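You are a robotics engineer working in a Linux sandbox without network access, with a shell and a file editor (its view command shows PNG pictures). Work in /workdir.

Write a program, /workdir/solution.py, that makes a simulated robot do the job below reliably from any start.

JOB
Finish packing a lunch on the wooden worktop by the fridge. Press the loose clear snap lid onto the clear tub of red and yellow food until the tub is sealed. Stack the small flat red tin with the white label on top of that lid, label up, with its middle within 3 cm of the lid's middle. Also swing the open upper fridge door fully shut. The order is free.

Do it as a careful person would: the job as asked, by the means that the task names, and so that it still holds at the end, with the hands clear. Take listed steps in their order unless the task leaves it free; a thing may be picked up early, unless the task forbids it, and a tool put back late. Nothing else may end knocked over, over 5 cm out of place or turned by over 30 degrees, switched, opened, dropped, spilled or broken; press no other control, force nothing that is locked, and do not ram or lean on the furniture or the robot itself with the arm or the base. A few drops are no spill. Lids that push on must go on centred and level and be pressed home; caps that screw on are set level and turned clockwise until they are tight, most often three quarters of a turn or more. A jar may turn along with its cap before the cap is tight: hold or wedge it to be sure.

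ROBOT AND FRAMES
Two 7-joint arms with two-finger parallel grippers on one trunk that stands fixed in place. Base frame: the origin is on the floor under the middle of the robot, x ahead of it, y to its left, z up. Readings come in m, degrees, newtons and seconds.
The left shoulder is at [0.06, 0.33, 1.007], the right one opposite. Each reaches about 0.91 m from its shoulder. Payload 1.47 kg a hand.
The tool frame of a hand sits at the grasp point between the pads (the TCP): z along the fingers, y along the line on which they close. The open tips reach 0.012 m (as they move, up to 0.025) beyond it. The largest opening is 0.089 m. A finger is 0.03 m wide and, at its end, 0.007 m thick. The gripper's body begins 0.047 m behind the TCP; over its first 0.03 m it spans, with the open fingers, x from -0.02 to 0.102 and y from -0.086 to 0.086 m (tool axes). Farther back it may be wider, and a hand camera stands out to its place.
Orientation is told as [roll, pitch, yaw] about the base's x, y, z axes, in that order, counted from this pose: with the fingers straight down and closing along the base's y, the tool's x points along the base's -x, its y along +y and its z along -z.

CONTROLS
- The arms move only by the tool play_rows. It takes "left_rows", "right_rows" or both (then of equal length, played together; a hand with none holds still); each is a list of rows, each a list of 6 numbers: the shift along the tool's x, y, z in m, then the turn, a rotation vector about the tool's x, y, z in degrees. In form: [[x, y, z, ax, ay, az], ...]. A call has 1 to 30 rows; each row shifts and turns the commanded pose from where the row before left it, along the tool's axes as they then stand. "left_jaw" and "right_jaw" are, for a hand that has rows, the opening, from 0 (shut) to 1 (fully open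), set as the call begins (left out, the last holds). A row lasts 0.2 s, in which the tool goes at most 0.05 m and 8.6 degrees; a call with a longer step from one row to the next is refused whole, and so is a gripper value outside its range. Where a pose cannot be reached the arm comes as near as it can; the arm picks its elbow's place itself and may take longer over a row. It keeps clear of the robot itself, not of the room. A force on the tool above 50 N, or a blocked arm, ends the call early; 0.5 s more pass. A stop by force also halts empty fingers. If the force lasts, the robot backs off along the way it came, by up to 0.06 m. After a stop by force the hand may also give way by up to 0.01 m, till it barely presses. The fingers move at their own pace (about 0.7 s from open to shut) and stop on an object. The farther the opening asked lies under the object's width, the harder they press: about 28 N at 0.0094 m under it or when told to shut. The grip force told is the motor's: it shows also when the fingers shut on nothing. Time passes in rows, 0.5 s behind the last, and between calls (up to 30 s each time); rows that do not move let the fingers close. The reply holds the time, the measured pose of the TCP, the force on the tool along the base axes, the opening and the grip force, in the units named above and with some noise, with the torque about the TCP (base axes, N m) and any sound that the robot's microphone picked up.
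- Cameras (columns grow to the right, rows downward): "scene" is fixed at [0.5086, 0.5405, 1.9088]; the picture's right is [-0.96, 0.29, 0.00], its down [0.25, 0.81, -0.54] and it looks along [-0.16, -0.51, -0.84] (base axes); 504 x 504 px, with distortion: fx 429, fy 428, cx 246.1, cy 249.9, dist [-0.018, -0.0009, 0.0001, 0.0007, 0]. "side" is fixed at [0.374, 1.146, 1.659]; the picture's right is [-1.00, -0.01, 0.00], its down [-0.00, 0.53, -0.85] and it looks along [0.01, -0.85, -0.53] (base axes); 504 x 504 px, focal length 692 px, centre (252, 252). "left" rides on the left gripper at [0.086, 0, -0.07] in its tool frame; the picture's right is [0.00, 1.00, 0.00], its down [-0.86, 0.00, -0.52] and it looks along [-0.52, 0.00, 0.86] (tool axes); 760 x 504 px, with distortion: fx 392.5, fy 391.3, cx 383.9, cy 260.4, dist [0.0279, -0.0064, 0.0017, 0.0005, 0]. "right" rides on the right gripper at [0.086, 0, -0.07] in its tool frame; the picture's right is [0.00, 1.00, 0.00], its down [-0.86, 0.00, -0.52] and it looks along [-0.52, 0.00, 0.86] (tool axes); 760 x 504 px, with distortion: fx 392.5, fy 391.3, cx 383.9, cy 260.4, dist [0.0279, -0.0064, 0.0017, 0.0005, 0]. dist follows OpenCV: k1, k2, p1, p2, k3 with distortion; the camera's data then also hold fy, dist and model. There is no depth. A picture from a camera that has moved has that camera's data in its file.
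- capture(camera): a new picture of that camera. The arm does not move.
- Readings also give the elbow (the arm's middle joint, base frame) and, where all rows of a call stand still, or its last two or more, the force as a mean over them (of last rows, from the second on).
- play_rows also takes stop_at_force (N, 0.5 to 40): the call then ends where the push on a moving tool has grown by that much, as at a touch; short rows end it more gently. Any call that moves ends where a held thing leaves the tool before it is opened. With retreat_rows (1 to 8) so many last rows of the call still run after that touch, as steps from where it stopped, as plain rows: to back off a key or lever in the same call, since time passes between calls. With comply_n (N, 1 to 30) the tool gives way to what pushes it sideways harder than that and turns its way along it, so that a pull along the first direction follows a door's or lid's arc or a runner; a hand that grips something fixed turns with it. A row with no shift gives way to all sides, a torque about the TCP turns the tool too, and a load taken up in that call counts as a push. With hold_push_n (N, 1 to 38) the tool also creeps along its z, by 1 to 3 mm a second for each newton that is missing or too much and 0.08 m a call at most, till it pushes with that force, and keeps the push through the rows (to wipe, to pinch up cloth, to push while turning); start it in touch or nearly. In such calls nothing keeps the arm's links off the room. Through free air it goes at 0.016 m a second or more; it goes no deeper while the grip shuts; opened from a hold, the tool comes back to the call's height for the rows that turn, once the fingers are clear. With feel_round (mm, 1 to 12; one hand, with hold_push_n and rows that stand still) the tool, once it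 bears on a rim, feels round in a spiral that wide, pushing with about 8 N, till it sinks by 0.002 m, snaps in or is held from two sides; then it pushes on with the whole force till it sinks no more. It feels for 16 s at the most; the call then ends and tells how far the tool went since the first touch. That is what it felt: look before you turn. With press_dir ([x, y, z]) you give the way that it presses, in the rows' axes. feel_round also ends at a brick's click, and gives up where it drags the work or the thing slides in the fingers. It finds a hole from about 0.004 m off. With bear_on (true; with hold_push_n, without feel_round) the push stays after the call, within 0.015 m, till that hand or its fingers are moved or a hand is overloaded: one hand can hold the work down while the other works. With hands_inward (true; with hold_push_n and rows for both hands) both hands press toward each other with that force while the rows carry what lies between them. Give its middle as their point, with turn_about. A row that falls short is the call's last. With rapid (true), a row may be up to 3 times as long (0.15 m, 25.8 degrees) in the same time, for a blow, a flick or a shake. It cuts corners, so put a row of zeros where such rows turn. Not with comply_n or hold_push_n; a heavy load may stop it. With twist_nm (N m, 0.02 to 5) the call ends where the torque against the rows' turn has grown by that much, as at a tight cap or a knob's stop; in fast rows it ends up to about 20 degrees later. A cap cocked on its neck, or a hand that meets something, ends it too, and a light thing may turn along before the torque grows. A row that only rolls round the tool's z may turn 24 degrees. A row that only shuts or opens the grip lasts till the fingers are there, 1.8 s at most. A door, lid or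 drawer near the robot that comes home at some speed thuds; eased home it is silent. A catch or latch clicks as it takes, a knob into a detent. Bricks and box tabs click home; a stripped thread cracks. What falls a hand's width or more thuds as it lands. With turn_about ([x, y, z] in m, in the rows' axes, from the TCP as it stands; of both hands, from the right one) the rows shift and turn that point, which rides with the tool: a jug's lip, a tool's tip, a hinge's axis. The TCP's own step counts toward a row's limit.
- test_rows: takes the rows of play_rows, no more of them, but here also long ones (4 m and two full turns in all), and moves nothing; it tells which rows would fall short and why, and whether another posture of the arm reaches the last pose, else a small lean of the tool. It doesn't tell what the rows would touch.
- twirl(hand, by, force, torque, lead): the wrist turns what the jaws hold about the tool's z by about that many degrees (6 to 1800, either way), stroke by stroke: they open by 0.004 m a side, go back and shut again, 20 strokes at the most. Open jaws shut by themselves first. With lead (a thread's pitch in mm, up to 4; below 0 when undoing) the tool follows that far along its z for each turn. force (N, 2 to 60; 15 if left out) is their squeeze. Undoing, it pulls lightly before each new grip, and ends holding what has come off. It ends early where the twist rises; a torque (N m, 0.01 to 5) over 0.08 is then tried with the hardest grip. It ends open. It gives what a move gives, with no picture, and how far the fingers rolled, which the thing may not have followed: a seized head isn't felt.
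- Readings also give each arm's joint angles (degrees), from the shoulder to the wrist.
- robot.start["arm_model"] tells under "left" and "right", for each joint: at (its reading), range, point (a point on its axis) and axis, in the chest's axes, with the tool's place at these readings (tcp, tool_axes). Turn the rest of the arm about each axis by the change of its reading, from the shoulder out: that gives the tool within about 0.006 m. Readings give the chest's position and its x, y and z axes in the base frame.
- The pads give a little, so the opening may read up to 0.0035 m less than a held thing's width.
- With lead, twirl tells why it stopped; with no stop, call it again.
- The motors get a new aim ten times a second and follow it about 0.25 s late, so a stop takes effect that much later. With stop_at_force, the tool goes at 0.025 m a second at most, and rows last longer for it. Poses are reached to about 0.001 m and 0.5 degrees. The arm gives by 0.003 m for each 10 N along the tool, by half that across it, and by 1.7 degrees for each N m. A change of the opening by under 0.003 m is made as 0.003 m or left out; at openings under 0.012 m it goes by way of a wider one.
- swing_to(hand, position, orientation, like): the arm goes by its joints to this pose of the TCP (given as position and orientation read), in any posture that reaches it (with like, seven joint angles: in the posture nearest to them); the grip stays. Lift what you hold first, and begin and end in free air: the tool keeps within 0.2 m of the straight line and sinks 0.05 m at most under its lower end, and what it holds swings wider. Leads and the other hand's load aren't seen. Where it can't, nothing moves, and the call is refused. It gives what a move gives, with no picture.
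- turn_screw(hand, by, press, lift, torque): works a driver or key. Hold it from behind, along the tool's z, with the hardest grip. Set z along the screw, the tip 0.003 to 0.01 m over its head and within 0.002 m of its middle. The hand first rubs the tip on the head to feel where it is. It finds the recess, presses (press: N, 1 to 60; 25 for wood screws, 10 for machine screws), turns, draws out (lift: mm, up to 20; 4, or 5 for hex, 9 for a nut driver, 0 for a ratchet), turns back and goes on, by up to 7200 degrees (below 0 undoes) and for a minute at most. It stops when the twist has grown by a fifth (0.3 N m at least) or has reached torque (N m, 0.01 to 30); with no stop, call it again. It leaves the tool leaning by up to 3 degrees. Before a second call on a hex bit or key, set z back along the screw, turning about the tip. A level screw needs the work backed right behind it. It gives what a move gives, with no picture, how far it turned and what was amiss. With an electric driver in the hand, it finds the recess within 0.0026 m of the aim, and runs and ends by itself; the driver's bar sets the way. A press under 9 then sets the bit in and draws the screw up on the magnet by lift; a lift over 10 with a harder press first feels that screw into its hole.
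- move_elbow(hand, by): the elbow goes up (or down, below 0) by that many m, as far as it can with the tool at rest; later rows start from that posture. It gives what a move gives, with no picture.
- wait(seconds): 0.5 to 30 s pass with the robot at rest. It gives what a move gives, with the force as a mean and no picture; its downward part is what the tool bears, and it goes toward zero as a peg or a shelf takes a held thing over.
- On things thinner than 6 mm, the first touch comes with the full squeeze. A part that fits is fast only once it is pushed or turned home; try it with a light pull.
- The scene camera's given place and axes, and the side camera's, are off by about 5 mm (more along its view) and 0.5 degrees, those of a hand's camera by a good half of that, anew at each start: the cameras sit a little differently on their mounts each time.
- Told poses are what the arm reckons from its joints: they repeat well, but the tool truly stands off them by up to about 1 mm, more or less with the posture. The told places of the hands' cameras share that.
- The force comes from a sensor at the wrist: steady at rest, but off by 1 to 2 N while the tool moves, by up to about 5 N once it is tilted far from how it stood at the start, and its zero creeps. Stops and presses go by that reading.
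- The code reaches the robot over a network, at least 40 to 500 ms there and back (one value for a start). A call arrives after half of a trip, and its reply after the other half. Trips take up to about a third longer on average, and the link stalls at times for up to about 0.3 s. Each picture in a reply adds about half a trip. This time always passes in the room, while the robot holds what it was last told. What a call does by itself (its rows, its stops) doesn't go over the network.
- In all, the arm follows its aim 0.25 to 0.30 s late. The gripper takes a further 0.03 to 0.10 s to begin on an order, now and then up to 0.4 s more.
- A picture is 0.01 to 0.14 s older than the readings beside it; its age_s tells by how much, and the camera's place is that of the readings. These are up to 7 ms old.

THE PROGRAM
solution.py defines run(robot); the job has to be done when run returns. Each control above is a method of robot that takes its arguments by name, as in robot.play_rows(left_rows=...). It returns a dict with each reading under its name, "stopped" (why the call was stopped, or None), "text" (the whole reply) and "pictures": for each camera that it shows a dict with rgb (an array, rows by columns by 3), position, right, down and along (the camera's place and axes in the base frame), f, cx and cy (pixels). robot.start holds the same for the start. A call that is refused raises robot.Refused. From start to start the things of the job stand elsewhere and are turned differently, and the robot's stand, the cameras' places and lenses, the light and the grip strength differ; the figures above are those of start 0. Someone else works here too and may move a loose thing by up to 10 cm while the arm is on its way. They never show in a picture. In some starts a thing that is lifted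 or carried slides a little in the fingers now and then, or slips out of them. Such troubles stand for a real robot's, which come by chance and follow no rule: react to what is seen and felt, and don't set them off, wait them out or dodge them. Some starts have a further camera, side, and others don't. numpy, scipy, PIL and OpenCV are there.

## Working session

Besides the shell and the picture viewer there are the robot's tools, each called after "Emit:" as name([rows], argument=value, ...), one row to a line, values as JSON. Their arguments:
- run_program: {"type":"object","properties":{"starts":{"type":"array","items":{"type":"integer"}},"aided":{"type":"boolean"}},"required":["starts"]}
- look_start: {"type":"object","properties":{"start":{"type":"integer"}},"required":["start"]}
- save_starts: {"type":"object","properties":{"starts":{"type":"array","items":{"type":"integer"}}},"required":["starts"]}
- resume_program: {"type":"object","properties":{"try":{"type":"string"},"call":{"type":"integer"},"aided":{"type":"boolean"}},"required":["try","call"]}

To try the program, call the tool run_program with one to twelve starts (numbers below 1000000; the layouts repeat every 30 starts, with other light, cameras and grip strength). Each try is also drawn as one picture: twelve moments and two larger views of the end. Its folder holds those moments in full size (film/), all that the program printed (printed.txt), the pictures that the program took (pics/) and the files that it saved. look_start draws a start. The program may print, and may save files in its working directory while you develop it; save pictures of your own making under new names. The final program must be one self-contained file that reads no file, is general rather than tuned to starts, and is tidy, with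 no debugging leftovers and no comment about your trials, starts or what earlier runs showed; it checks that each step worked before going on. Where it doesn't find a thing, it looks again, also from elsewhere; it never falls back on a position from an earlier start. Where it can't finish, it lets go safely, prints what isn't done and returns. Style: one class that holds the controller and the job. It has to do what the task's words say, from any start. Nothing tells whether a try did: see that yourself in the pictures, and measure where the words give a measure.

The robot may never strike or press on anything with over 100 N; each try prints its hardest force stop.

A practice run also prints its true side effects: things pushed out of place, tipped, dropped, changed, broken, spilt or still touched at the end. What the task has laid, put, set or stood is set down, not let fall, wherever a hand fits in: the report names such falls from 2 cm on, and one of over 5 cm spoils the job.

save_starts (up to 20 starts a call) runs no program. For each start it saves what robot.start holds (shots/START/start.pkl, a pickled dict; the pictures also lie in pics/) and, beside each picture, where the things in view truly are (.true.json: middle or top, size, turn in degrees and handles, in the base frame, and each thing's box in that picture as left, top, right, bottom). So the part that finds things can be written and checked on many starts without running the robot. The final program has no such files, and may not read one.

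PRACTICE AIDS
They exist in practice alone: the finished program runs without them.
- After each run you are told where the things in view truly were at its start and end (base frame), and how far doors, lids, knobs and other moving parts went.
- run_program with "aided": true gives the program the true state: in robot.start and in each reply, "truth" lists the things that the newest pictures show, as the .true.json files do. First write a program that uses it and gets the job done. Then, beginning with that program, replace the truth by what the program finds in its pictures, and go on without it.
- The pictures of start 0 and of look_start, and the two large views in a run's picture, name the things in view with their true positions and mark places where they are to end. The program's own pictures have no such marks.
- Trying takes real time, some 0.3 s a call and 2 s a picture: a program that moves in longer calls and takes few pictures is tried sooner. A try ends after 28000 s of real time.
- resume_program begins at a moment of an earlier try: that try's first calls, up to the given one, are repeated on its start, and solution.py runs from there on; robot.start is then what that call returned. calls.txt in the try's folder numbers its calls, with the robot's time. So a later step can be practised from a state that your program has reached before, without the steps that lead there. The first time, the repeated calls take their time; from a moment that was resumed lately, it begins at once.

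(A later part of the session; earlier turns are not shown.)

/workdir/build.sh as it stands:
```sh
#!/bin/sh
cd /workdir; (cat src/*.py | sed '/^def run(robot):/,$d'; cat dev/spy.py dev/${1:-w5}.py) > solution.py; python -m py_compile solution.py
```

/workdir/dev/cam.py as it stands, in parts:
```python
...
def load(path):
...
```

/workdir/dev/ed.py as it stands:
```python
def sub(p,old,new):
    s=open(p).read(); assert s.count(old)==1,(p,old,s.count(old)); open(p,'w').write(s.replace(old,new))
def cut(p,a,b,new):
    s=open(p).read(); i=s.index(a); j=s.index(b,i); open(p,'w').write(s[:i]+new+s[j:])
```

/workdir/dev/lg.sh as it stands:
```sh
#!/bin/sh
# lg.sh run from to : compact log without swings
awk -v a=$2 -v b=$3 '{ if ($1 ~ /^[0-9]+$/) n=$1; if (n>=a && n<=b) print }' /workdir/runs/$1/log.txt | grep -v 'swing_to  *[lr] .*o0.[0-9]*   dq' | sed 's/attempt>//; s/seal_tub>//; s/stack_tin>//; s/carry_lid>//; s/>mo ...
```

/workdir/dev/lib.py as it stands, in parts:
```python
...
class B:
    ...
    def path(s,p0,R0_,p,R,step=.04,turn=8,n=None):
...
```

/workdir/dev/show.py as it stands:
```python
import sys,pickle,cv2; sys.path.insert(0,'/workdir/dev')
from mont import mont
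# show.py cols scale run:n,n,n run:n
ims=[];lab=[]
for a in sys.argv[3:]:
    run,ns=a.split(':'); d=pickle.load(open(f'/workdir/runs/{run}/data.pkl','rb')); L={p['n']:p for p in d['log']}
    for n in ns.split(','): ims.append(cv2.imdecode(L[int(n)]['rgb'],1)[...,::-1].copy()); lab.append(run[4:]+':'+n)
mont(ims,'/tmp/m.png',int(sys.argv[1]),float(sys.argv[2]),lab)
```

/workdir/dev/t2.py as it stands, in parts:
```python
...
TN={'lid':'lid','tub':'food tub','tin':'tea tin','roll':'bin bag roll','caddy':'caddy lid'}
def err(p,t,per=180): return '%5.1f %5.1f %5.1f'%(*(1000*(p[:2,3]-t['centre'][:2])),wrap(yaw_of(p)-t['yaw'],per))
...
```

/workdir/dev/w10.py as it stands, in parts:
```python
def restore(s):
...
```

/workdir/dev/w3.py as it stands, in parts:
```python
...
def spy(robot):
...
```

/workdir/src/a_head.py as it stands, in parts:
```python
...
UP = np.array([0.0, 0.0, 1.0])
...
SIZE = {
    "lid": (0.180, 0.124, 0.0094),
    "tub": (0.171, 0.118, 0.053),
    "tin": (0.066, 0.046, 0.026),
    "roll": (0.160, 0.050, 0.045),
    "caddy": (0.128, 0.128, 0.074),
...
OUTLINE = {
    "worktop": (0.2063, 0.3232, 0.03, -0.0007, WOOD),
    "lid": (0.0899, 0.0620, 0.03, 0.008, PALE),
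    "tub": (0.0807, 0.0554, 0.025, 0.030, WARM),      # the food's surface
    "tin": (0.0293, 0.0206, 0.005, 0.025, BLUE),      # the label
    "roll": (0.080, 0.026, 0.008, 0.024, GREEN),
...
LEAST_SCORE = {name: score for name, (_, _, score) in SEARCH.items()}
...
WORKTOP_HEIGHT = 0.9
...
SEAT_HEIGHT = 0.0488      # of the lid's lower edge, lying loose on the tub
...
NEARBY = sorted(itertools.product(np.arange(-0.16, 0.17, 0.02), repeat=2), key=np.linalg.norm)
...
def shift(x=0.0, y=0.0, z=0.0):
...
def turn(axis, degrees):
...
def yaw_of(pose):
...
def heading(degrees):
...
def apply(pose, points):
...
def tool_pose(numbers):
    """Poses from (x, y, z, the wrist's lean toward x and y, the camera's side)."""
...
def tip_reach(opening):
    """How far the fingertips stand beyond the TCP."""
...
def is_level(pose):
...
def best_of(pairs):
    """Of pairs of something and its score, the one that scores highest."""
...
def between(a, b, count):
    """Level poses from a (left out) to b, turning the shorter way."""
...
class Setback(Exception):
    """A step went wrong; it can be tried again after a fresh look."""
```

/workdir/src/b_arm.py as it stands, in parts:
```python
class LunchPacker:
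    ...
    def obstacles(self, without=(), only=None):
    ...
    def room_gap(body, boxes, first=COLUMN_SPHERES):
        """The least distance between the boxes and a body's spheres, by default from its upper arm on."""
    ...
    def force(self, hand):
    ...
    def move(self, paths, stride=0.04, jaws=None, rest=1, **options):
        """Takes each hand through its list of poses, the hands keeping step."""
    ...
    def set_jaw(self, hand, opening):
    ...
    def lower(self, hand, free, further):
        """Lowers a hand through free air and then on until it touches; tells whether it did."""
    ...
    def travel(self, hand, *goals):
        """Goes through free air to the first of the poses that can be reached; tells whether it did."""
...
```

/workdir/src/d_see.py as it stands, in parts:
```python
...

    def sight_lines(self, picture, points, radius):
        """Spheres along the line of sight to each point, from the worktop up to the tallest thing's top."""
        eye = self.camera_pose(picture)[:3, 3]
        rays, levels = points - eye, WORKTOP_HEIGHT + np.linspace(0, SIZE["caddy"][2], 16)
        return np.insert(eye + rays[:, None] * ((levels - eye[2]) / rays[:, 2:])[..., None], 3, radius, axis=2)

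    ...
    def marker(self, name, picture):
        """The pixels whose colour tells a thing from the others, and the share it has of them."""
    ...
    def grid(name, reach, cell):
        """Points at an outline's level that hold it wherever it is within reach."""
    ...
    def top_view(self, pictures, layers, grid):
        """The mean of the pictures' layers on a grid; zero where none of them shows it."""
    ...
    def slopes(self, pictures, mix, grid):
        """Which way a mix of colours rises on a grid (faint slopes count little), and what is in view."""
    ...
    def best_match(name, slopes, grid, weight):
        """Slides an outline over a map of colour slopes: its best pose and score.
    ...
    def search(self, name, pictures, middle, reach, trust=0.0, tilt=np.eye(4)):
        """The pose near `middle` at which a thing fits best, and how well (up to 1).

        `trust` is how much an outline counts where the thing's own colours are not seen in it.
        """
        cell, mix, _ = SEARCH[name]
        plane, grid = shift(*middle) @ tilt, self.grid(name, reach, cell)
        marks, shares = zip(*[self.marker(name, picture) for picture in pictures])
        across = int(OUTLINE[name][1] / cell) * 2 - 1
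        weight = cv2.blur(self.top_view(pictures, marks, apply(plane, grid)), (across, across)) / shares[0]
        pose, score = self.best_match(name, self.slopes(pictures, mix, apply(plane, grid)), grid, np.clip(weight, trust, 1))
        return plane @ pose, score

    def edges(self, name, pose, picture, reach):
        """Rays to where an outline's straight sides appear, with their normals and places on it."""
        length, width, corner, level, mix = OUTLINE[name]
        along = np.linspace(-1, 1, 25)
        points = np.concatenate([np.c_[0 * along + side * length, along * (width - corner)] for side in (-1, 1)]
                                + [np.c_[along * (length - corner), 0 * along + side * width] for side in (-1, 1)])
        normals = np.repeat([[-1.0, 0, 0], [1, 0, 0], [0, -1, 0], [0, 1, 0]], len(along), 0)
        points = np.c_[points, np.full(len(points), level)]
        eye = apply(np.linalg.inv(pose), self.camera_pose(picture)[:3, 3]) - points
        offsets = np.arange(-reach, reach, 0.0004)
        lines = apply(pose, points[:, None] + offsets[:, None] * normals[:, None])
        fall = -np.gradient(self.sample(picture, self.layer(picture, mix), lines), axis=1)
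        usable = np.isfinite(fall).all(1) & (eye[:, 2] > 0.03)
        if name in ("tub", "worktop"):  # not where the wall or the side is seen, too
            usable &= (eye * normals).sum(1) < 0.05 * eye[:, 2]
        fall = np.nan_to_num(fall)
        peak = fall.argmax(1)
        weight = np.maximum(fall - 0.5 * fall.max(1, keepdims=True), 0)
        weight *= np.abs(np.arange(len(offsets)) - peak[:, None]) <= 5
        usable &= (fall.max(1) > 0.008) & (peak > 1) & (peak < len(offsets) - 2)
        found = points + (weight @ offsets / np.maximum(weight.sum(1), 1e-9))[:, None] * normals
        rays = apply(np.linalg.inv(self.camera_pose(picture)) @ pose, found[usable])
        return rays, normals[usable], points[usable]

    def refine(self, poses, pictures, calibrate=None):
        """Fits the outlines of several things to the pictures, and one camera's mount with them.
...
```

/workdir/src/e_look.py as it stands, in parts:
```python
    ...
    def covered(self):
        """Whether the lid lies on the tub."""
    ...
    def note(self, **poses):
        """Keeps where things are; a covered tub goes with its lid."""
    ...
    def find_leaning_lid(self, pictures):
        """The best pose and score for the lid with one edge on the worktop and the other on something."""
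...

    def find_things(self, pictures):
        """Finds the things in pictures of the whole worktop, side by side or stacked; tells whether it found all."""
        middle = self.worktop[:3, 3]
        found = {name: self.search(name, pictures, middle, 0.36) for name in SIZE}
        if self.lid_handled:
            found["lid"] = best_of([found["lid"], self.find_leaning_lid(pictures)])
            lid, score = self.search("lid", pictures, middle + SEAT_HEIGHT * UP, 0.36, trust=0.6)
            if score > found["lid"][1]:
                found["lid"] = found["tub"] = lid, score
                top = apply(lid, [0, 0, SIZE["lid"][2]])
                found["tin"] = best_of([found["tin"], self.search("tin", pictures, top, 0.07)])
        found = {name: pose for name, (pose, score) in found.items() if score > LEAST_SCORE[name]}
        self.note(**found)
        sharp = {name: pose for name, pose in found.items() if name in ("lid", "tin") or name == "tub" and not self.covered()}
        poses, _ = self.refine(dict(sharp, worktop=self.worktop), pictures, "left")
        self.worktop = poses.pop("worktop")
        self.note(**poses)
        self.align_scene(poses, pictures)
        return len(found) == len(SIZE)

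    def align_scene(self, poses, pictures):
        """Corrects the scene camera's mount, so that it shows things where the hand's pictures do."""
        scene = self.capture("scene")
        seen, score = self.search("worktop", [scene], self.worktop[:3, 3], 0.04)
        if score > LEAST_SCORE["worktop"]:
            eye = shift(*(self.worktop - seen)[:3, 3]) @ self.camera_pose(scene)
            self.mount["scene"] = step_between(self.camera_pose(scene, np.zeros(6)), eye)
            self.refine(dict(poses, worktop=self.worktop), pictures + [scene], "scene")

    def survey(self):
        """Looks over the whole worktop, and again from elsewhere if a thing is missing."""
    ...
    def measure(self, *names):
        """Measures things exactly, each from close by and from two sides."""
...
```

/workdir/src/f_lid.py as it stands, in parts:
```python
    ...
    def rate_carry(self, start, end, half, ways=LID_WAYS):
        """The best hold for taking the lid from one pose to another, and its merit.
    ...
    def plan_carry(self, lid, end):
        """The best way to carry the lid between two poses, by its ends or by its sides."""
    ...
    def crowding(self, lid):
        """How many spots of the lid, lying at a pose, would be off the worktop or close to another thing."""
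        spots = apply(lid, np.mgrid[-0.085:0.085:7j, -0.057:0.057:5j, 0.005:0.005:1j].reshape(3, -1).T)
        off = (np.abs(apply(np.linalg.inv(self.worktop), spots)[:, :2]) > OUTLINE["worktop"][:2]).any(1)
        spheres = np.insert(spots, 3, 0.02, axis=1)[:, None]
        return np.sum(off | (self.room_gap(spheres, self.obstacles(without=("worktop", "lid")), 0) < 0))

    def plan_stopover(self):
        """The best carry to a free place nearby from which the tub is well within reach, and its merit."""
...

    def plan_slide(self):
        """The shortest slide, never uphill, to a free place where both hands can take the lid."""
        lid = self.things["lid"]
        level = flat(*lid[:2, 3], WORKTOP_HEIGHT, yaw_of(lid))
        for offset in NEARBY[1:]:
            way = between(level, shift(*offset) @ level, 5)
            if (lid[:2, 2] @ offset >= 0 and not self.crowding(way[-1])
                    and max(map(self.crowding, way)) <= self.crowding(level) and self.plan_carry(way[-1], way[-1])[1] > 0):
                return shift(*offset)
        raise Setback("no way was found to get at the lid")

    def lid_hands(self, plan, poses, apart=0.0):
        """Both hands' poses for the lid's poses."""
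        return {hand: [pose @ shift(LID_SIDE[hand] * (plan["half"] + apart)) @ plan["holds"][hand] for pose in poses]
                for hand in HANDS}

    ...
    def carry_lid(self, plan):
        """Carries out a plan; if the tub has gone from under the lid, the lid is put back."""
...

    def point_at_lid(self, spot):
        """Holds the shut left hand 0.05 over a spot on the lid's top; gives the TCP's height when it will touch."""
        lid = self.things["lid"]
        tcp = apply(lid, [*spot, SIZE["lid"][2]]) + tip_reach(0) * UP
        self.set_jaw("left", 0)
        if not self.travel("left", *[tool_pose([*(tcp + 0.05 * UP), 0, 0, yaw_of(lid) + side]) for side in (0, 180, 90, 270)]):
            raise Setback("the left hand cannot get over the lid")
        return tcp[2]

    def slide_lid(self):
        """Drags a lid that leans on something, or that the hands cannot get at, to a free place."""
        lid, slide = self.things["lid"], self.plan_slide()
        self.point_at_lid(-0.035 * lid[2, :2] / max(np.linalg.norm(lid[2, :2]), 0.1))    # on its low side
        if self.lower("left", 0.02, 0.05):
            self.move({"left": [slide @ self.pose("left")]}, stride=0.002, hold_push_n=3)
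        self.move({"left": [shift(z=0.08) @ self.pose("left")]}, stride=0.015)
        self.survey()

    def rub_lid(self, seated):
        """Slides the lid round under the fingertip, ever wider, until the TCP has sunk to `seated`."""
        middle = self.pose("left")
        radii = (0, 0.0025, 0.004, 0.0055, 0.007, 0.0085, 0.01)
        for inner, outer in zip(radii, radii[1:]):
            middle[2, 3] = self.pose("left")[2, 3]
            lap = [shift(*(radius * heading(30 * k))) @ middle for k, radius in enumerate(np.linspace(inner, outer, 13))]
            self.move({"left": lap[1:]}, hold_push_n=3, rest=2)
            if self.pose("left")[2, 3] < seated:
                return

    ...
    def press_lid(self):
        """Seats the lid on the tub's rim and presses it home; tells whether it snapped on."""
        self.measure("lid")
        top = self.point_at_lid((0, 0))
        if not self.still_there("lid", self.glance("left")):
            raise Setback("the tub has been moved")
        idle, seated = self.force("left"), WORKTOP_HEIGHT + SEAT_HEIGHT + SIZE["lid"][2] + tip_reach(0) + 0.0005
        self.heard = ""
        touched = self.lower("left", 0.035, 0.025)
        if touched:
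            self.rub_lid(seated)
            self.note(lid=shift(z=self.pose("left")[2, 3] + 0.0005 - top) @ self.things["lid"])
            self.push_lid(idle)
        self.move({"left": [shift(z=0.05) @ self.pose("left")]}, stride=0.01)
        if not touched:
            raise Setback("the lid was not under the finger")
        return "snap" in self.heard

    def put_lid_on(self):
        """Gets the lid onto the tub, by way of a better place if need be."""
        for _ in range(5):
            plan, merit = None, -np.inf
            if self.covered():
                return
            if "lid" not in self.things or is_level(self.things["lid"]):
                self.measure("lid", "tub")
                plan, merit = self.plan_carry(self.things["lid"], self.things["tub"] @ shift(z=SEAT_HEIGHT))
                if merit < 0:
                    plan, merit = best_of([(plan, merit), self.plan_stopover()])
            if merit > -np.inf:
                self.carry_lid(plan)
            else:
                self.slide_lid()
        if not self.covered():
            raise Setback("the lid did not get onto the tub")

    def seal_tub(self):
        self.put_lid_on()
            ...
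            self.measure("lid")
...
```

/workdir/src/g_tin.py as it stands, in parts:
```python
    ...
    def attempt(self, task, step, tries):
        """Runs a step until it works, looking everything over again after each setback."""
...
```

```bash
cd /workdir && python - <<'E'
import sys; sys.path.insert(0,'dev')
from ed import *
cut('src/d_see.py','''        plane, grid = shift(*middle) @ tilt''','    def edges','''        plane, grid = shift(*middle) @ tilt, self.grid(name, reach, cell)
        points = apply(plane, grid)
        marks, shares = zip(*[self.marker(name, picture) for picture in pictures])
        across = int(OUTLINE[name][1] / cell) * 2 - 1
        weight = np.clip(cv2.blur(self.top_view(pictures, marks, points), (across, across)) / shares[0], trust, 1)
        if name != "worktop":
            weight *= self.over_worktop(points)
        pose, score = self.best_match(name, self.slopes(pictures, mix, points), grid, weight)
        return plane @ pose, score

''')
sub('src/d_see.py','''    def sight_lines(''','''    def over_worktop(self, points):
        return (np.abs(apply(np.linalg.inv(self.worktop), points)[..., :2]) < OUTLINE["worktop"][:2]).all(-1)

    def sight_lines(''')
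sub('src/f_lid.py','''        off = (np.abs(apply(np.linalg.inv(self.worktop), spots)[:, :2]) > OUTLINE["worktop"][:2]).any(1)
''','')
sub('src/f_lid.py','np.sum(off | (self.room_gap(','np.sum(~self.over_worktop(spots) | (self.room_gap(')
cut('src/e_look.py','    def find_things','    def align_scene','''    def find_things(self, pictures):
        """Finds the things in pictures of the whole worktop, side by side or stacked; tells whether it found all."""
        middle = self.worktop[:3, 3]
        found = {name: self.search(name, pictures, middle, 0.36) for name in ("lid", "tub", "roll", "caddy")}
        if self.lid_handled:
            on_tub = self.search("lid", pictures, middle + SEAT_HEIGHT * UP, 0.36, trust=0.6)
            found["lid"] = best_of([found["lid"], on_tub, self.find_leaning_lid(pictures)])
            if found["lid"] is on_tub:
                found["tub"] = on_tub
        found = {name: pose for name, (pose, score) in found.items() if score > LEAST_SCORE[name]}
        self.note(**found)
        sharp = {name: pose for name, pose in found.items() if name == "lid" or name == "tub" and not self.covered()}
        poses, _ = self.refine(dict(sharp, worktop=self.worktop), pictures, "left")
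        self.worktop = poses.pop("worktop")
        self.note(**poses)
        self.align_scene(poses, pictures)
        places = [(middle, 0.36)]
        if "lid" in self.things:
            places.append((apply(self.things["lid"], [0, 0, SIZE["lid"][2]]), 0.07))
        tin, score = best_of(self.search("tin", pictures, *place) for place in places)
        if score > LEAST_SCORE["tin"]:
            self.note(tin=tin)
        return len(found) == 4 and score > LEAST_SCORE["tin"]

''')
cut('src/f_lid.py','''        if self.lower("left", 0.02, 0.05):''','''        self.move({"left": [shift(z=0.08)''','''        if self.lower("left", 0.02, 0.05):
            touch = self.pose("left")
            self.move({"left": [touch] * 10 + [slide @ touch]}, stride=0.002, hold_push_n=5)
''')
E
cat > dev/t33.py <<'E'
from t20 import *
class RB:
    pass
for f in sorted(sum([glob.glob('runs/'+a+'/data.pkl') for a in sys.argv[2:]],[])):
  run=f.split('/')[1]
  s,pics=load(G,run,lambda p:'survey>look' in p['tag'])
  groups=[]
  for p in pics:
    if groups and p['n']-groups[-1][-1]['n']<5 and len(groups[-1])<4: groups[-1].append(p)
    else: groups.append([p])
  s.align_scene=lambda *a:None
  for g in groups[:int(sys.argv[1])]:
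    at(s,g[-1]); T=g[-1]['truth']; s.lid_handled=g[0]['n']>20 or run[:3]=='034'; t0=time.time(); L=[]
    old=LunchPacker.search
    def sr(name,*a,**k):
        v=old(s,name,*a,**k); L.append((name,v[1])); return v
    s.search=sr
    ok=s.find_things(g); sc=lambda n:[v for k,v in L if k==n]
    print(run,g[0]['n'],len(g),ok,*['%s %s'%(n,err(s.things[n],T[TN[n]])) for n in ('lid','tub','tin') if n in s.things],'z%.3f tilt %.0f/%d'%(s.things['lid'][2,3],np.degrees(np.arccos(min(1,s.things['lid'][2,2]))),T['lid']['tilt']),'tin',np.round(sc('tin'),2),'lid',np.round(sc('lid')[:3],2),'%.2f'%max(sc('lid')[3:]+[0]),'%.0fs'%(time.time()-t0),sep=' ',flush=True)
E
python dev/t33.py 4 '034*' '035_start133' '038_start14[079]' 029_start131
```

```text
029_start131 3 3 True lid   1.7   1.2  -0.4 tub   0.5   0.6  -0.5 tin  -1.0  -2.0  -1.6 z0.900 tilt 0/0 tin [ 0.66 -0.  ] lid [0.36] 0.00 7s
029_start131 156 3 True lid   0.0   0.6  -0.5 tub   0.0   0.6   0.5 tin   0.9  -1.1  -1.5 z0.949 tilt 0/0 tin [ 0.64 -0.  ] lid [0.02 0.43 0.14] 0.18 15s
034_start127 7 3 True lid   3.6  -1.8  -0.3 tub  -0.8   1.6   0.5 tin   0.7   0.9   0.5 z0.934 tilt 24/25 tin [0.71 0.  ] lid [0.13 0.16 0.17] 0.67 14s
034_start127 17 4 True lid   2.1  -1.4   0.1 tub  -1.0   1.5   0.3 tin   0.6   1.2   0.5 z0.929 tilt 24/25 tin [ 0.76 -0.  ] lid [0.07 0.31 0.24] 0.47 15s
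034_start127 41 3 True lid   2.7  -1.2   1.8 tub  -0.3   1.3   0.7 tin   1.3   2.0   0.5 z0.932 tilt 24/24 tin [0.71 0.  ] lid [0.32 0.22 0.33] 0.69 14s
034_start127 58 3 True lid   2.2   1.0   3.0 tub  -0.7   1.4   0.4 tin   0.7   1.2   0.5 z0.924 tilt 24/26 tin [ 0.74 -0.  ] lid [0.27 0.19 0.32] 0.61 15s
035_start133 6 3 True lid  -0.2   0.3  -0.2 tub  -0.3  -0.4  -0.5 tin   1.0  -1.0  -0.5 z0.900 tilt 0/0 tin [ 0.72 -0.  ] lid [0.54] 0.00 7s
035_start133 22 3 True lid  -0.3   0.4  -0.1 tub  -0.4  -0.6  -0.3 tin   1.1  -1.2  -0.5 z0.900 tilt 0/0 tin [ 0.72 -0.  ] lid [0.6  0.18 0.16] 0.41 15s
035_start133 38 3 True lid  -0.1   0.5  -0.1 tub  -0.2  -0.4  -0.3 tin   1.2  -1.3  -0.5 z0.900 tilt 0/0 tin [ 0.72 -0.  ] lid [0.6  0.17 0.16] 0.41 14s
035_start133 54 3 True lid  -0.3   0.1   0.1 tub   0.0  -0.3  -0.1 tin   1.4  -1.2  -0.5 z0.900 tilt 0/0 tin [ 0.71 -0.  ] lid [0.61 0.18 0.16] 0.41 15s
038_start140 3 3 True lid   0.8   0.7   0.2 tub   0.7   0.7  -0.1 tin   3.0  -1.0  -1.2 z0.900 tilt 0/0 tin [ 0.69 -0.  ] lid [0.68] 0.00 7s
038_start140 115 3 True lid  -0.1   1.1  -0.6 tub  -0.1   1.1   0.4 tin   1.5  -0.3  -0.7 z0.949 tilt 0/0 tin [ 0.69 -0.  ] lid [0.17 0.83 0.24] 0.43 14s
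038_start147 3 3 True lid   0.8   0.2   0.0 tub   1.0   1.2   0.0 tin   2.0  -0.0   0.7 z0.900 tilt 0/0 tin [0.72 0.  ] lid [0.55] 0.00 7s
038_start147 111 3 True lid   0.9   1.1  -0.5 tub   0.9   1.1  -0.5 tin   1.4  -0.6  -0.2 z0.949 tilt 0/0 tin [ 0.74 -0.  ] lid [0.16 0.71 0.23] 0.27 15sTraceback (most recent call last):
  File "/workdir/dev/t33.py", line 19, in <module>
    print(run,g[0]['n'],len(g),ok,*['%s %s'%(n,err(s.things[n],T[TN[n]])) for n in ('lid','tub','tin') if n in s.things],'z%.3f tilt %.0f/%d'%(s.things['lid'][2,3],np.degrees(np.arccos(min(1,s.things['lid'][2,2]))),T['lid']['tilt']),'tin',np.round(sc('tin'),2),'lid',np.round(sc('lid')[:3],2),'%.2f'%max(sc('lid')[3:]+[0]),'%.0fs'%(time.time()-t0),sep=' ',flush=True)
                                                                                                                                               ~~~~~~~~^^^^^^^
KeyError: 'lid'
```

```bash
cd /workdir && dev/lg.sh 038_start149 1 30 150 | head -40; python dev/show.py 3 0.75 038_start149:$(grep 'survey>look>capture' runs/038_start149/log.txt | head -3 | cut -d' ' -f1 | tr '\n' ',' | sed 's/,$//'); for r in runs/03[58]*; do grep -m1 "search lid" $r/log.txt | awk '{printf "%s ", $NF}'; done
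```

```text
1 t3 survey>look>set_jaw  l [0.3149,0.0565,1.2305] F[0.0,-0.1,-0.1] o0.0000   
3 survey>look left tub [0.472,0.187,0.927] 165.0 t0 tin [0.601,0.014,0.913] 178.0 t0 lid [0.332,0.332,0.905] 45.0 t0
5 survey>look left tub [0.472,0.187,0.927] 165.0 t0 tin [0.601,0.014,0.913] 178.0 t0 lid [0.332,0.332,0.905] 45.0 t0
8 survey>look left tub [0.472,0.187,0.927] 165.0 t0 tin [0.601,0.014,0.913] 178.0 t0 lid [0.332,0.332,0.905] 45.0 t0
   # search worktop [0.518 0.298 0.9  ] 45.5 score 0.27
   # search lid [0.332 0.331 0.9  ] 46.1 score 0.25
   # search tub [0.47  0.187 0.9  ] 164.9 score 0.76
   # search tin [0.599 0.013 0.9  ] 178.3 score 0.45
   # search roll [0.674 0.361 0.9  ] 135.4 score 0.89
   # search caddy [0.788 0.214 0.9  ] 44.2 score 0.48
   # refine tub [0.471  0.1852 0.9   ] 165.0 c1.00 tin [0.5994 0.0142 0.9   ] 176.9 c0.70 worktop [0.5156 0.2978 0.9   ] 44.8 c0.86
9 survey>find_things>align_scene scene tub [0.472,0.187,0.927] 165.0 t0 tin [0.601,0.014,0.913] 178.0 t0 lid [0.332,0.332,0.905] 45.0 t0
   # search worktop [0.5036 0.2918 0.9   ] 45.5 score 0.42
   # refine tub [0.471  0.1852 0.9   ] 164.9 c1.00 tin [0.5992 0.0139 0.9   ] 177.3 c0.84 worktop [0.5155 0.2978 0.9   ] 44.8 c0.86
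13 survey>look left tub [0.472,0.187,0.927] 165.0 t0 tin [0.601,0.014,0.913] 178.0 t0 lid [0.332,0.332,0.905] 45.0 t0
17 survey>look left tub [0.472,0.187,0.927] 165.0 t0 tin [0.601,0.014,0.913] 178.0 t0 lid [0.332,0.332,0.905] 45.0 t0
21 survey>look left tub [0.472,0.187,0.927] 165.0 t0 tin [0.601,0.014,0.913] 178.0 t0 lid [0.332,0.332,0.905] 45.0 t0
25 survey>look left tub [0.472,0.187,0.927] 165.0 t0 tin [0.601,0.014,0.913] 178.0 t0 lid [0.332,0.332,0.905] 45.0 t0
   # search worktop [0.5156 0.2978 0.9   ] 44.2 score 0.25
   # search lid [0.3296 0.3308 0.9   ] 46.1 score 0.52
   # search tub [0.4706 0.1868 0.9   ] 167.2 score 0.64
   # search tin [0.5996 0.0108 0.9   ] 178.3 score 0.74
   # search roll [0.6776 0.3638 0.9   ] 135.4 score 0.87
   # search caddy [0.7856 0.2228 0.9   ] 132.6 score 0.35
   # refine lid [0.3316 0.3311 0.9   ] 44.8 c1.00 tub [0.4713 0.1855 0.9   ] 165.0 c1.00 tin [0.6    0.0147 0.9   ] 176.9 c0.74 worktop [0.5166 0.2978
26 survey>find_things>align_scene scene tub [0.472,0.187,0.927] 165.0 t0 tin [0.601,0.014,0.913] 178.0 t0 lid [0.332,0.332,0.905] 45.0 t0
   # search worktop [0.5106 0.2978 0.9   ] 45.5 score 0.43
   # refine lid [0.3317 0.3311 0.9   ] 44.9 c1.00 tub [0.4713 0.1855 0.9   ] 165.0 c1.00 tin [0.5998 0.0144 0.9   ] 177.2 c0.85 worktop [0.5165 0.2978
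29 shut_door>see_door><genexpr>>look left tub [0.472,0.187,0.927] 165.0 t0 tin [0.601,0.014,0.913] 178.0 t0 lid [0.332,0.332,0.905] 45.0 t0
   # see_door 35.0
30 t64 shut_door>set_jaw  r [0.2812,-0.664,1.1536] F[0.4,0.0,0.3] o0.0000   
0.54 0.52 0.70 0.44 0.45 0.62 0.58 0.68 0.61 0.59 0.54 0.62 0.50 0.58 0.55 0.49 0.25 
```

View /tmp/m.png

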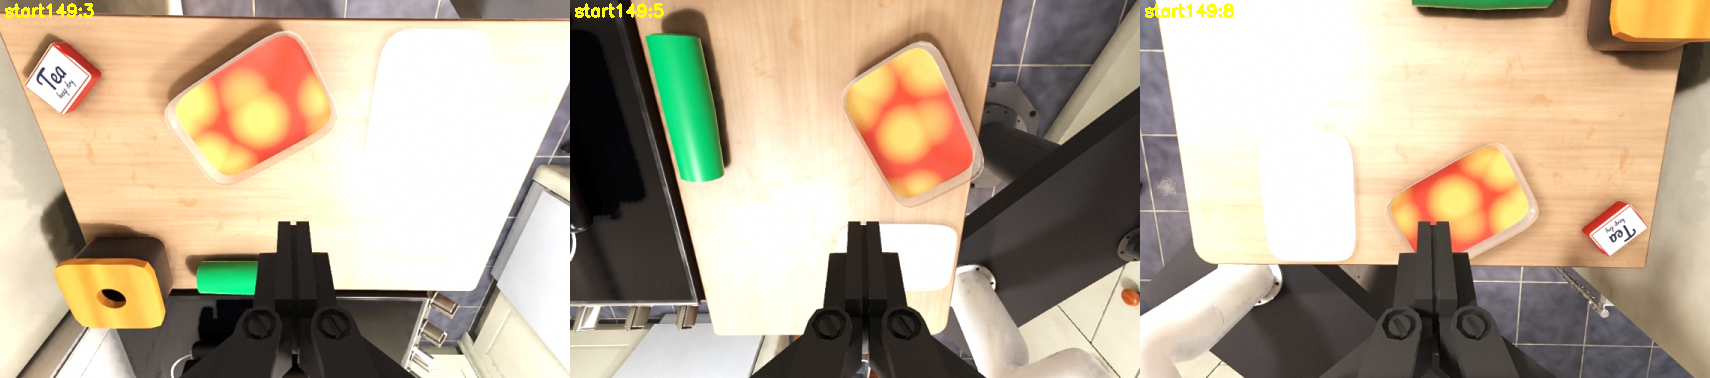

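```bash
cd /workdir && (python dev/mkres.py 029_start127 30; cat <<'E'
def run(robot):
    r,s=spy(robot); restore(s); s.surveyed=False; s.lid_handled=True
    try: s.attempt('seal',s.seal_tub,2)
    finally: pickle.dump(dict(start=dict(robot.start),log=r.log,truth=r.T),open('data.pkl','wb'))
E
) > dev/w10.py; ./build.sh w10
```

```text
(no output)
```

Emit:
resume_program(try="029_start127", call=64, aided=true)

```text
start 127: the program ran to its end; ended at 686 s after 194 calls; force stops 0; side effects: none; picture: runs/039_start127/film.png
truly, at the start (base frame, m): fridge door middle [0.669, -0.622, 1.262], turned to 35.0 degrees (shut 0.0, open 112.0); food tub middle [0.453, 0.199, 0.927], turned -53.0 degrees; tea tin middle [0.602, 0.094, 0.913], turned -101.0 degrees; lid middle [0.332, 0.332, 0.905], turned 45.0 degrees; caddy lid middle [0.757, 0.218, 0.968], turned 45.0 degrees; bin bag roll middle [0.63, 0.36, 0.922], turned 135.0 degrees
truly, at the end (base frame, m): fridge door middle [0.755, -0.471, 1.262], turned to 0.0 degrees (shut 0.0, open 112.0); food tub middle [0.455, 0.198, 0.927], turned -53.0 degrees; tea tin middle [0.602, 0.094, 0.913], turned -101.0 degrees; lid middle [0.36, 0.285, 0.932], turned 51.0 degrees; bin bag roll middle [0.63, 0.36, 0.922], turned 135.0 degrees; caddy lid middle [0.757, 0.218, 0.968], turned 45.0 degrees; tea bag caddy middle [0.757, 0.218, 0.931], turned 45.0 degrees; utensil unit top drawer middle [0.505, 0.346, 0.767], slid to 0.0 (shut 0.0, open 0.384)
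truly, parts that move: fridge door turns from 0 (shut) to 112 (open) degrees: 35 at the start, -0 to 35 on the way, 0 at the end; utensil unit top drawer slides from 0 (shut) to 384 (open) mm: 0 at the start, 0 to 0 on the way, 0 at the end; utensil unit middle drawer slides from 0 (shut) to 384 (open) mm: 0 at the start, 0 to 0 on the way, 0 at the end
Setback (seal): the lid did not get onto the tub
NOT DONE (seal): the lid did not get onto the tub
```

```bash
cd /workdir && grep -E "slide_lid>(lower|move)|align_scene|# refine lid" runs/039_start127/log.txt | cut -c1-260 | sed 's/attempt>seal_tub>put_lid_on>//; s/stopped in row.*/STOP/; s/food tub.*lid \[/lid [/; s/ tub \[.*//' | head -48
```

```text
   # refine lid [0.3906 0.2751 0.9339] -98.2 c0.68
13 attempt>survey>find_things>align_scene>capture scene lid [0.387, 0.277, 0.945] 82.0 t25 [0.895, 0.995]
   # refine lid [0.3906 0.2753 0.9338] -98.3 c0.75
16 t165 slide_lid>lower>move play_rows  l [0.3649, 0.3004, 0.9829] F[-0.1, -0.3, 0.3] o0.0000   
17 t167 slide_lid>lower>move play_rows {'stop_at_force': 3} l [0.3648, 0.3005, 0.9651] F[-0.6, 0.0, 1.4] o0.0000 STOP
18 t174 slide_lid>move play_rows {'hold_push_n': 5} l [0.3457, 0.3338, 0.9486] F[0.1, -0.5, 2.6] o0.0000   
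19 t180 slide_lid>move play_rows {'hold_push_n': 5} l [0.318, 0.3826, 0.924] F[1.5, -3.4, 5.1] o0.0000   
20 t183 slide_lid>move play_rows {'hold_push_n': 5} l [0.3085, 0.3972, 0.9241] F[0.9, -2.4, 4.6] o0.0000   
21 t185 slide_lid>move play_rows  l [0.3083, 0.3985, 1.0021] F[0.0, -0.1, 0.0] o0.0000   
   # refine lid [0.3574 0.2762 0.9251] -113.8 c0.77
31 slide_lid>survey>find_things>align_scene>capture scene lid [0.356, 0.278, 0.934] 64.0 t26 [0.896, 0.972]
   # refine lid [0.3576 0.276  0.9252] -114.6 c0.82
34 t221 slide_lid>lower>move play_rows  l [0.3314, 0.3016, 0.974] F[-0.1, -0.4, 0.1] o0.0000   
35 t223 slide_lid>lower>move play_rows {'stop_at_force': 3} l [0.332, 0.3013, 0.9499] F[-0.3, -0.3, 1.7] o0.0000 STOP
36 t230 slide_lid>move play_rows {'hold_push_n': 5} l [0.315, 0.338, 0.9315] F[-0.4, -0.5, 1.1] o0.0000   
37 t236 slide_lid>move play_rows {'hold_push_n': 5} l [0.2942, 0.3816, 0.9242] F[0.7, -3.0, 4.8] o0.0000   
38 t238 slide_lid>move play_rows  l [0.2934, 0.3824, 1.002] F[-0.2, -0.7, 0.2] o0.0000   
   # refine lid [0.3592 0.279  0.9246] -119.0 c0.69
48 slide_lid>survey>find_things>align_scene>capture scene lid [0.357, 0.28, 0.933] 60.0 t26 [0.898, 0.969]
   # refine lid [0.3594 0.2788 0.9248] -119.5 c0.80
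51 t274 slide_lid>lower>move play_rows  l [0.3334, 0.3045, 0.9734] F[-0.4, -0.7, -0.1] o0.0000   
52 t277 slide_lid>lower>move play_rows {'stop_at_force': 3} l [0.3337, 0.3044, 0.9485] F[-0.4, 0.4, 1.7] o0.0000 STOP
53 t283 slide_lid>move play_rows {'hold_push_n': 5} l [0.3241, 0.3417, 0.9334] F[0.0, -0.4, 0.3] o0.0000   
54 t289 slide_lid>move play_rows {'hold_push_n': 5} l [0.315, 0.3817, 0.9243] F[-0.4, -2.9, 5.0] o0.0000   
55 t291 slide_lid>move play_rows  l [0.3142, 0.3821, 1.0014] F[0.0, -0.6, 0.2] o0.0000   
   # refine lid [0.3588 0.2808 0.9249] -125.1 c0.62
65 slide_lid>survey>find_things>align_scene>capture scene lid [0.356, 0.283, 0.932] 54.0 t26 [0.9, 0.964]
   # refine lid [0.3589 0.2805 0.9251] -125.7 c0.86
68 t325 slide_lid>lower>move play_rows  l [0.3334, 0.3064, 0.9743] F[-0.1, -0.5, 0.4] o0.0000   
69 t328 slide_lid>lower>move play_rows {'stop_at_force': 3} l [0.3333, 0.3063, 0.948] F[-0.3, 0.2, 1.4] o0.0000 STOP
70 t334 slide_lid>move play_rows {'hold_push_n': 5} l [0.3117, 0.3385, 0.929] F[0.0, -0.7, 0.7] o0.0000   
71 t338 slide_lid>move play_rows {'hold_push_n': 5} l [0.2947, 0.3651, 0.9242] F[-0.7, -4.1, 6.3] o0.0000   
72 t341 slide_lid>move play_rows  l [0.2939, 0.365, 1.0018] F[0.1, -0.6, 0.6] o0.0000   
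   # refine lid [0.3584 0.2804 0.9251] -128.0 c0.73
82 slide_lid>survey>find_things>align_scene>capture scene lid [0.356, 0.284, 0.932] 52.0 t26 [0.9, 0.964]
   # refine lid [0.3583 0.2804 0.925 ] -127.9 c0.92
85 t374 slide_lid>lower>move play_rows  l [0.3327, 0.3063, 0.974] F[0.0, -0.2, 0.0] o0.0000   
86 t377 slide_lid>lower>move play_rows {'stop_at_force': 3} l [0.3331, 0.3058, 0.9481] F[-0.1, -0.3, 1.3] o0.0000 STOP
87 t383 slide_lid>move play_rows {'hold_push_n': 5} l [0.3209, 0.3426, 0.9327] F[-0.5, -0.9, 1.9] o0.0000   
88 t387 slide_lid>move play_rows {'hold_push_n': 5} l [0.315, 0.3642, 0.9244] F[-0.2, -3.0, 5.0] o0.0000   
89 t389 slide_lid>move play_rows  l [0.3141, 0.3646, 1.0021] F[0.1, -0.2, 0.4] o0.0000   
   # refine lid [0.3588 0.28   0.9243] -127.1 c0.72
99 slide_lid>survey>find_things>align_scene>capture scene lid [0.357, 0.283, 0.932] 53.0 t26 [0.9, 0.964]
   # refine lid [0.3589 0.2801 0.9243] -127.0 c0.94
   # refine lid [0.3593 0.2804 0.9253] -127.3 c0.73
109 attempt>survey>find_things>align_scene>capture scene lid [0.357, 0.283, 0.932] 53.0 t26 [0.9, 0.964]
   # refine lid [0.3591 0.2805 0.9252] -127.0 c0.94
112 t452 slide_lid>lower>move play_rows  l [0.3337, 0.3059, 0.9744] F[-0.3, -0.6, 0.7] o0.0000   
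```

View /workdir/runs/039_start127/film.png

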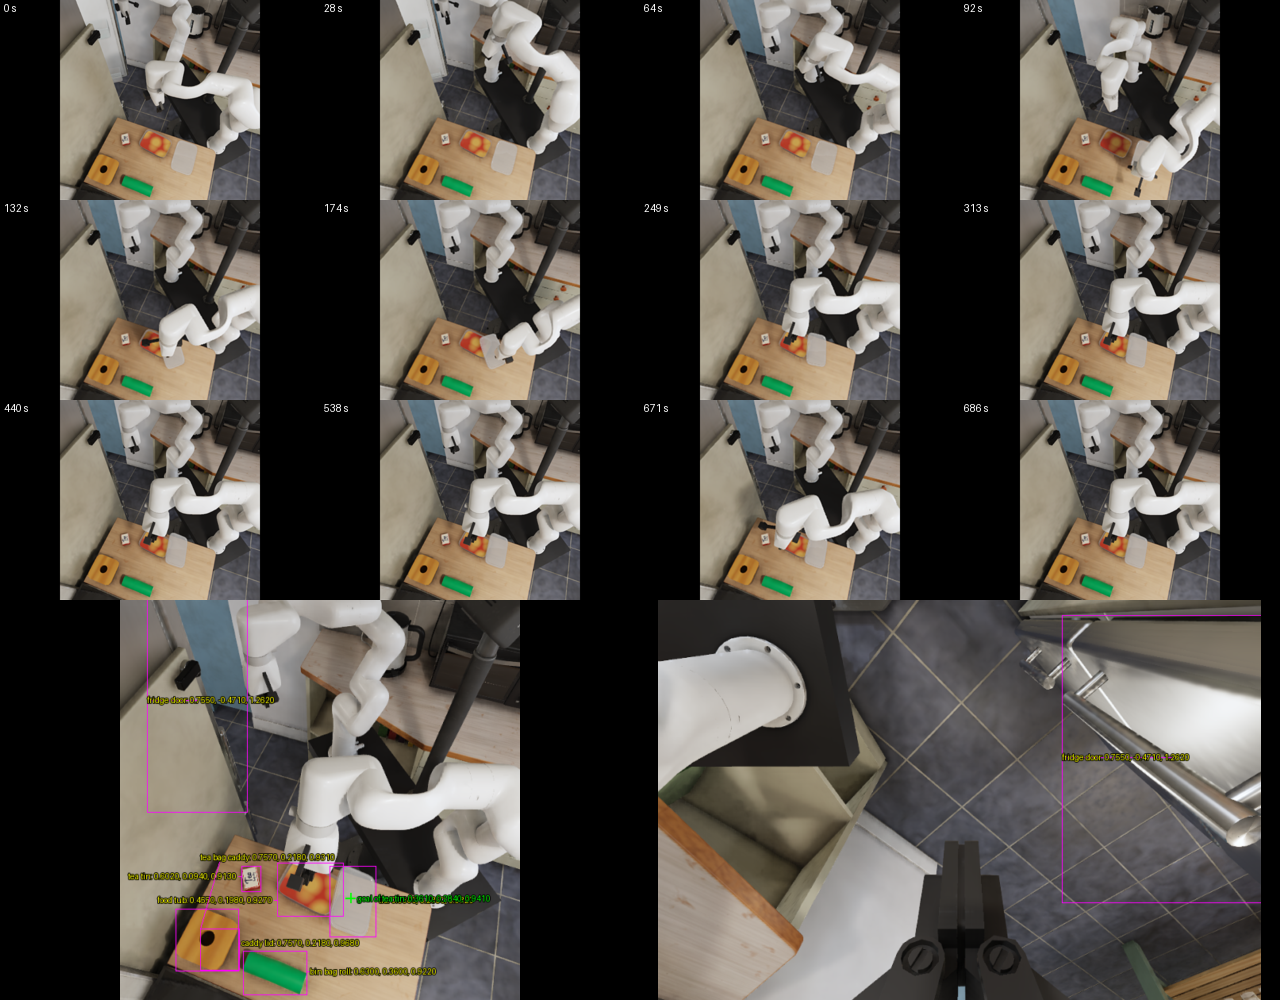

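```bash
cd /workdir && python - <<'E'
import sys; sys.path.insert(0,'dev')
from ed import *
cut('src/f_lid.py','    def plan_slide','    def lid_hands','''    def plan_slide(self):
        """The shortest slide to a free place where both hands can take the lid."""
        lid = self.things["lid"]
        for offset in itertools.starmap(shift, NEARBY[1:]):
            way = between(lid, offset @ lid, 5)
            if (not self.crowding(way[-1]) and max(map(self.crowding, way)) <= self.crowding(lid)
                    and self.plan_carry(way[-1], way[-1])[1] > 0):
                return offset
        raise Setback("no way was found to get at the lid")

''')
cut('src/f_lid.py','    def point_at_lid','    def rub_lid','''    def point_at(self, spot, sides):
        """Holds the shut left hand upright, its fingertips 0.05 over a spot and its camera on one of these sides."""
        self.set_jaw("left", 0)
        if not self.travel("left", *[tool_pose([*(spot + (tip_reach(0) + 0.05) * UP), 0, 0, side]) for side in sides]):
            raise Setback("the left hand cannot get over the lid")

    def point_at_lid(self):
        lid = self.things["lid"]
        self.point_at(apply(lid, [0, 0, SIZE["lid"][2]]), yaw_of(lid) + np.array([0, 180, 90, 270]))

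    def slide_lid(self):
        """Drags a lid that the hands cannot get at to a free place."""
        slide = self.plan_slide()
        self.point_at_lid()
        if self.lower("left", 0.035, 0.025):
            self.move({"left": [self.pose("left")] * 6 + [slide @ self.pose("left")]}, stride=0.003, hold_push_n=3)

    def topple_lid(self):
        """Pushes a leaning lid off what bears it, by its high edge, the fingertips passing just over that thing."""
        lid = self.things["lid"]
        side = np.degrees(np.arctan2(lid[1, 2], lid[0, 2]))
        downhill = np.r_[heading(side), 0]
        reach = np.abs(downhill @ lid[:3, :2]) @ SIZE["lid"][:2] / 2 + 0.02
        way = np.linspace(lid[:3, 3] - reach * downhill, lid[:3, 3] + 0.01 * downhill, 10)
        way[:, 2] = WORKTOP_HEIGHT
        height = max(SIZE[name][2] if self.room_gap(np.insert(way, 3, 0.02, axis=1), self.obstacles(only=name), 0) < 0
                     else SIZE["lid"][2] for name in self.things)
        self.point_at(way[0] + (height + 0.003) * UP, (side + 90, side - 90))
        if not self.lower("left", 0, 0.05):
            self.move({"left": [shift(*(way[-1] - way[0])) @ self.pose("left")]}, stride=0.004, stop_at_force=6)

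''')
sub('src/f_lid.py','''        top = self.point_at_lid((0, 0))
''','''        self.point_at_lid()
''')
sub('src/f_lid.py','''        idle, seated = self.force("left"), WORKTOP_HEIGHT + SEAT_HEIGHT + SIZE["lid"][2] + tip_reach(0) + 0.0005
        self.heard = ""
''','''        idle, self.heard = self.force("left"), ""
''')
sub('src/f_lid.py','''            self.rub_lid(seated)
            self.note(lid=shift(z=self.pose("left")[2, 3] + 0.0005 - top) @ self.things["lid"])
''','''            self.rub_lid()
            self.things["lid"][2, 3] = self.felt_lid_level() + 0.0005
''')
cut('src/f_lid.py','    def rub_lid','        middle = self.pose','''    def felt_lid_level(self):
        """How high the lid's lower edge is, while the left fingertips lie on the lid."""
        return self.pose("left")[2, 3] - tip_reach(0) - SIZE["lid"][2]

    def rub_lid(self):
        """Slides the lid round under the fingertips, ever wider, until it has sunk into its seat."""
''')
sub('src/f_lid.py','''            if self.pose("left")[2, 3] < seated:''','''            if self.felt_lid_level() < WORKTOP_HEIGHT + SEAT_HEIGHT + 0.0005:''')
cut('src/f_lid.py','    def put_lid_on','    def seal_tub','''    def plan_to_tub(self):
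        """The next carry for the lid: onto the tub, or to a better place first; None if there is none."""
        self.measure("lid", "tub")
        plan, merit = self.plan_carry(self.things["lid"], self.things["tub"] @ shift(z=SEAT_HEIGHT))
        if merit < 0:
            plan, merit = best_of([(plan, merit), self.plan_stopover()])
        return plan if merit > -np.inf else None

    def put_lid_on(self):
        for _ in range(6):
            if self.covered():
                return
            if "lid" in self.things and not is_level(self.things["lid"]):
                self.topple_lid()
            elif plan := self.plan_to_tub():
                self.carry_lid(plan)
                continue
            else:
                self.slide_lid()
            self.move({"left": [shift(z=0.08) @ self.pose("left")]}, stride=0.015)
            self.survey()
        if not self.covered():
            raise Setback("the lid did not get onto the tub")

''')
E
sed -i 's/s.attempt(.seal.,s.seal_tub,2)/s.attempt("seal",s.seal_tub,1)/' dev/w10.py; ./build.sh w10; python --version
```

```text
Python 3.13.15
```

Emit:
resume_program(try="029_start127", call=64, aided=true)

```text
start 127: the program ran to its end; ended at 320 s after 95 calls; force stops 0; side effects: none; picture: runs/040_start127/film.png
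truly, at the start (base frame, m): fridge door middle [0.669, -0.622, 1.262], turned to 35.0 degrees (shut 0.0, open 112.0); food tub middle [0.453, 0.199, 0.927], turned -53.0 degrees; tea tin middle [0.602, 0.094, 0.913], turned -101.0 degrees; lid middle [0.332, 0.332, 0.905], turned 45.0 degrees; caddy lid middle [0.757, 0.218, 0.968], turned 45.0 degrees; bin bag roll middle [0.63, 0.36, 0.922], turned 135.0 degrees
truly, at the end (base frame, m): fridge door middle [0.755, -0.471, 1.262], turned to 0.0 degrees (shut 0.0, open 112.0); food tub middle [0.455, 0.195, 0.927], turned -52.0 degrees; tea tin middle [0.602, 0.094, 0.913], turned -101.0 degrees; lid middle [0.455, 0.195, 0.952], turned 128.0 degrees; bin bag roll middle [0.63, 0.36, 0.922], turned 135.0 degrees; utensil unit top drawer middle [0.505, 0.346, 0.767], slid to 0.0 (shut 0.0, open 0.384); caddy lid middle [0.757, 0.218, 0.968], turned 45.0 degrees; tea bag caddy middle [0.757, 0.218, 0.931], turned 45.0 degrees
truly, parts that move: fridge door turns from 0 (shut) to 112 (open) degrees: 35 at the start, 0 to 35 on the way, 0 at the end; utensil unit top drawer slides from 0 (shut) to 384 (open) mm: 0 at the start, 0 to 0 on the way, 0 at the end; utensil unit middle drawer slides from 0 (shut) to 384 (open) mm: 0 at the start, 0 to 0 on the way, 0 at the end
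```

```bash
cd /workdir && grep -E "topple_lid>(lower|move)|slide_lid|align_scene|# refine lid|# plan|take_lid|snap" runs/040_start127/log.txt | cut -c1-260 | sed 's/attempt>seal_tub>put_lid_on>//; s/stopped in row.*/STOP/; s/food tub.*lid \[/lid [/; s/ tub \[.*//' | head -48
```

```text
   # refine lid [0.3904 0.2753 0.9338] -98.2 c0.67
13 attempt>survey>find_things>align_scene>capture scene lid [0.387, 0.277, 0.945] 82.0 t25 [0.895, 0.995]
   # refine lid [0.3904 0.2754 0.9337] -98.2 c0.75
16 t170 topple_lid>lower>move play_rows {'stop_at_force': 3} l [0.4727, 0.1932, 0.9807] F[-0.1, -0.6, 0.3] o0.0000   
17 t177 topple_lid>move play_rows {'stop_at_force': 6} l [0.3899, 0.2759, 0.9807] F[-0.2, -0.4, 0.4] o0.0000   
18 t178 topple_lid>move play_rows {'stop_at_force': 6} l [0.3844, 0.2806, 0.9809] F[-0.1, -0.3, 0.4] o0.0000   
   # refine lid [0.3392 0.3084 0.9   ] 65.4 c0.89
28 survey>find_things>align_scene>capture scene lid [0.34, 0.308, 0.905] 65.0 t0 [0.9, 0.909]
   # refine lid [0.3393 0.3084 0.9   ] 65.4 c0.91
   # refine lid [0.3397 0.3083 0.9   ] 65.6 c0.99
   # plan half 0.09 psi 66>128 [0.4522 0.2004 0.9488] [-0. -0.  0.] [ -3.  -0. -90.]
48 t240 carry_lid>take_lid>move play_rows  l [0.3861, 0.4094, 0.945] F[-0.3, -0.4, -0.1] o0.0451 r [0.2969, 0.2117, 0.9471] F[-0.5, 0.3, 0.4] o0.0000   
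49 t242 carry_lid>take_lid>move play_rows {'stop_at_force': 5} l [0.3858, 0.4104, 0.9257] F[-0.3, -0.1, 0.5] o0.0451 r [0.296, 0.2126, 0.9269] F[-0.3, 0.3, 0.6] o0.0000   
50 t244 carry_lid>take_lid>move play_rows  l [0.3839, 0.406, 0.9255] F[-0.4, -0.2, 0.4] o0.0451 r [0.298, 0.2173, 0.9268] F[-0.3, 0.0, 0.6] o0.0000   
51 t246 carry_lid>take_lid play_rows {'hold_push_n': 11.0} l [0.3836, 0.4057, 0.9271] F[3.6, 9.5, 0.5] o0.0455 r [0.2986, 0.2182, 0.927] F[-5.4, -10.7, 4.4] o0.0000   
52 t247 carry_lid>take_lid wait  l [0.3836, 0.4057, 0.9271] F[3.7, 9.5, 0.5] o0.0455 r [0.2986, 0.2182, 0.927] F[-5.2, -10.6, 4.2] o0.0000   
   # refine lid [0.4527 0.2005 0.9488] 127.2 c0.98
93 t316 attempt>seal_tub>press_lid>push_lid>move play_rows  l [0.4569, 0.2014, 0.9806] F[-4.8, 1.0, 29.7] o0.0000  snap 
```

```bash
cd /workdir && cat > dev/w11.py <<'E'
def run(robot):
    r,s=spy(robot); t0=time.time()
    rng=np.random.default_rng(int(abs(robot.start['left_position'][2])*1e4+abs(robot.start['right_position'][2])*1e5))
    old=s.bring_lid_over; done=[]
    def blo(plan,place):
        if done or place[2,3]<.92: return old(plan,place)
        done.append(1); rad=rng.choice([0.02,0.035,0.05,0.065,0.08])
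        for k in range(60):
            to=shift(*(rad*heading(rng.uniform(0,360))))@place@turn('z',rng.uniform(-15,15))
            if s.rate_carry(plan['at'],to,plan['half'],plan['ways'])[1]>0: break
        r.note('   # DROP',rad,(to-place)[:2,3],yaw_of(to)-yaw_of(place)); old(plan,to)
        raise Setback('test drop %.3f'%rad)
    s.bring_lid_over=blo
    s.stack_tin=lambda:None
    try: s.run()
    finally:
        r.note('END real %.0f s'%(time.time()-t0))
        pickle.dump(dict(start=dict(robot.start),log=r.log,truth=r.T),open('data.pkl','wb'))
E
./build.sh w11
```

```text
(no output)
```

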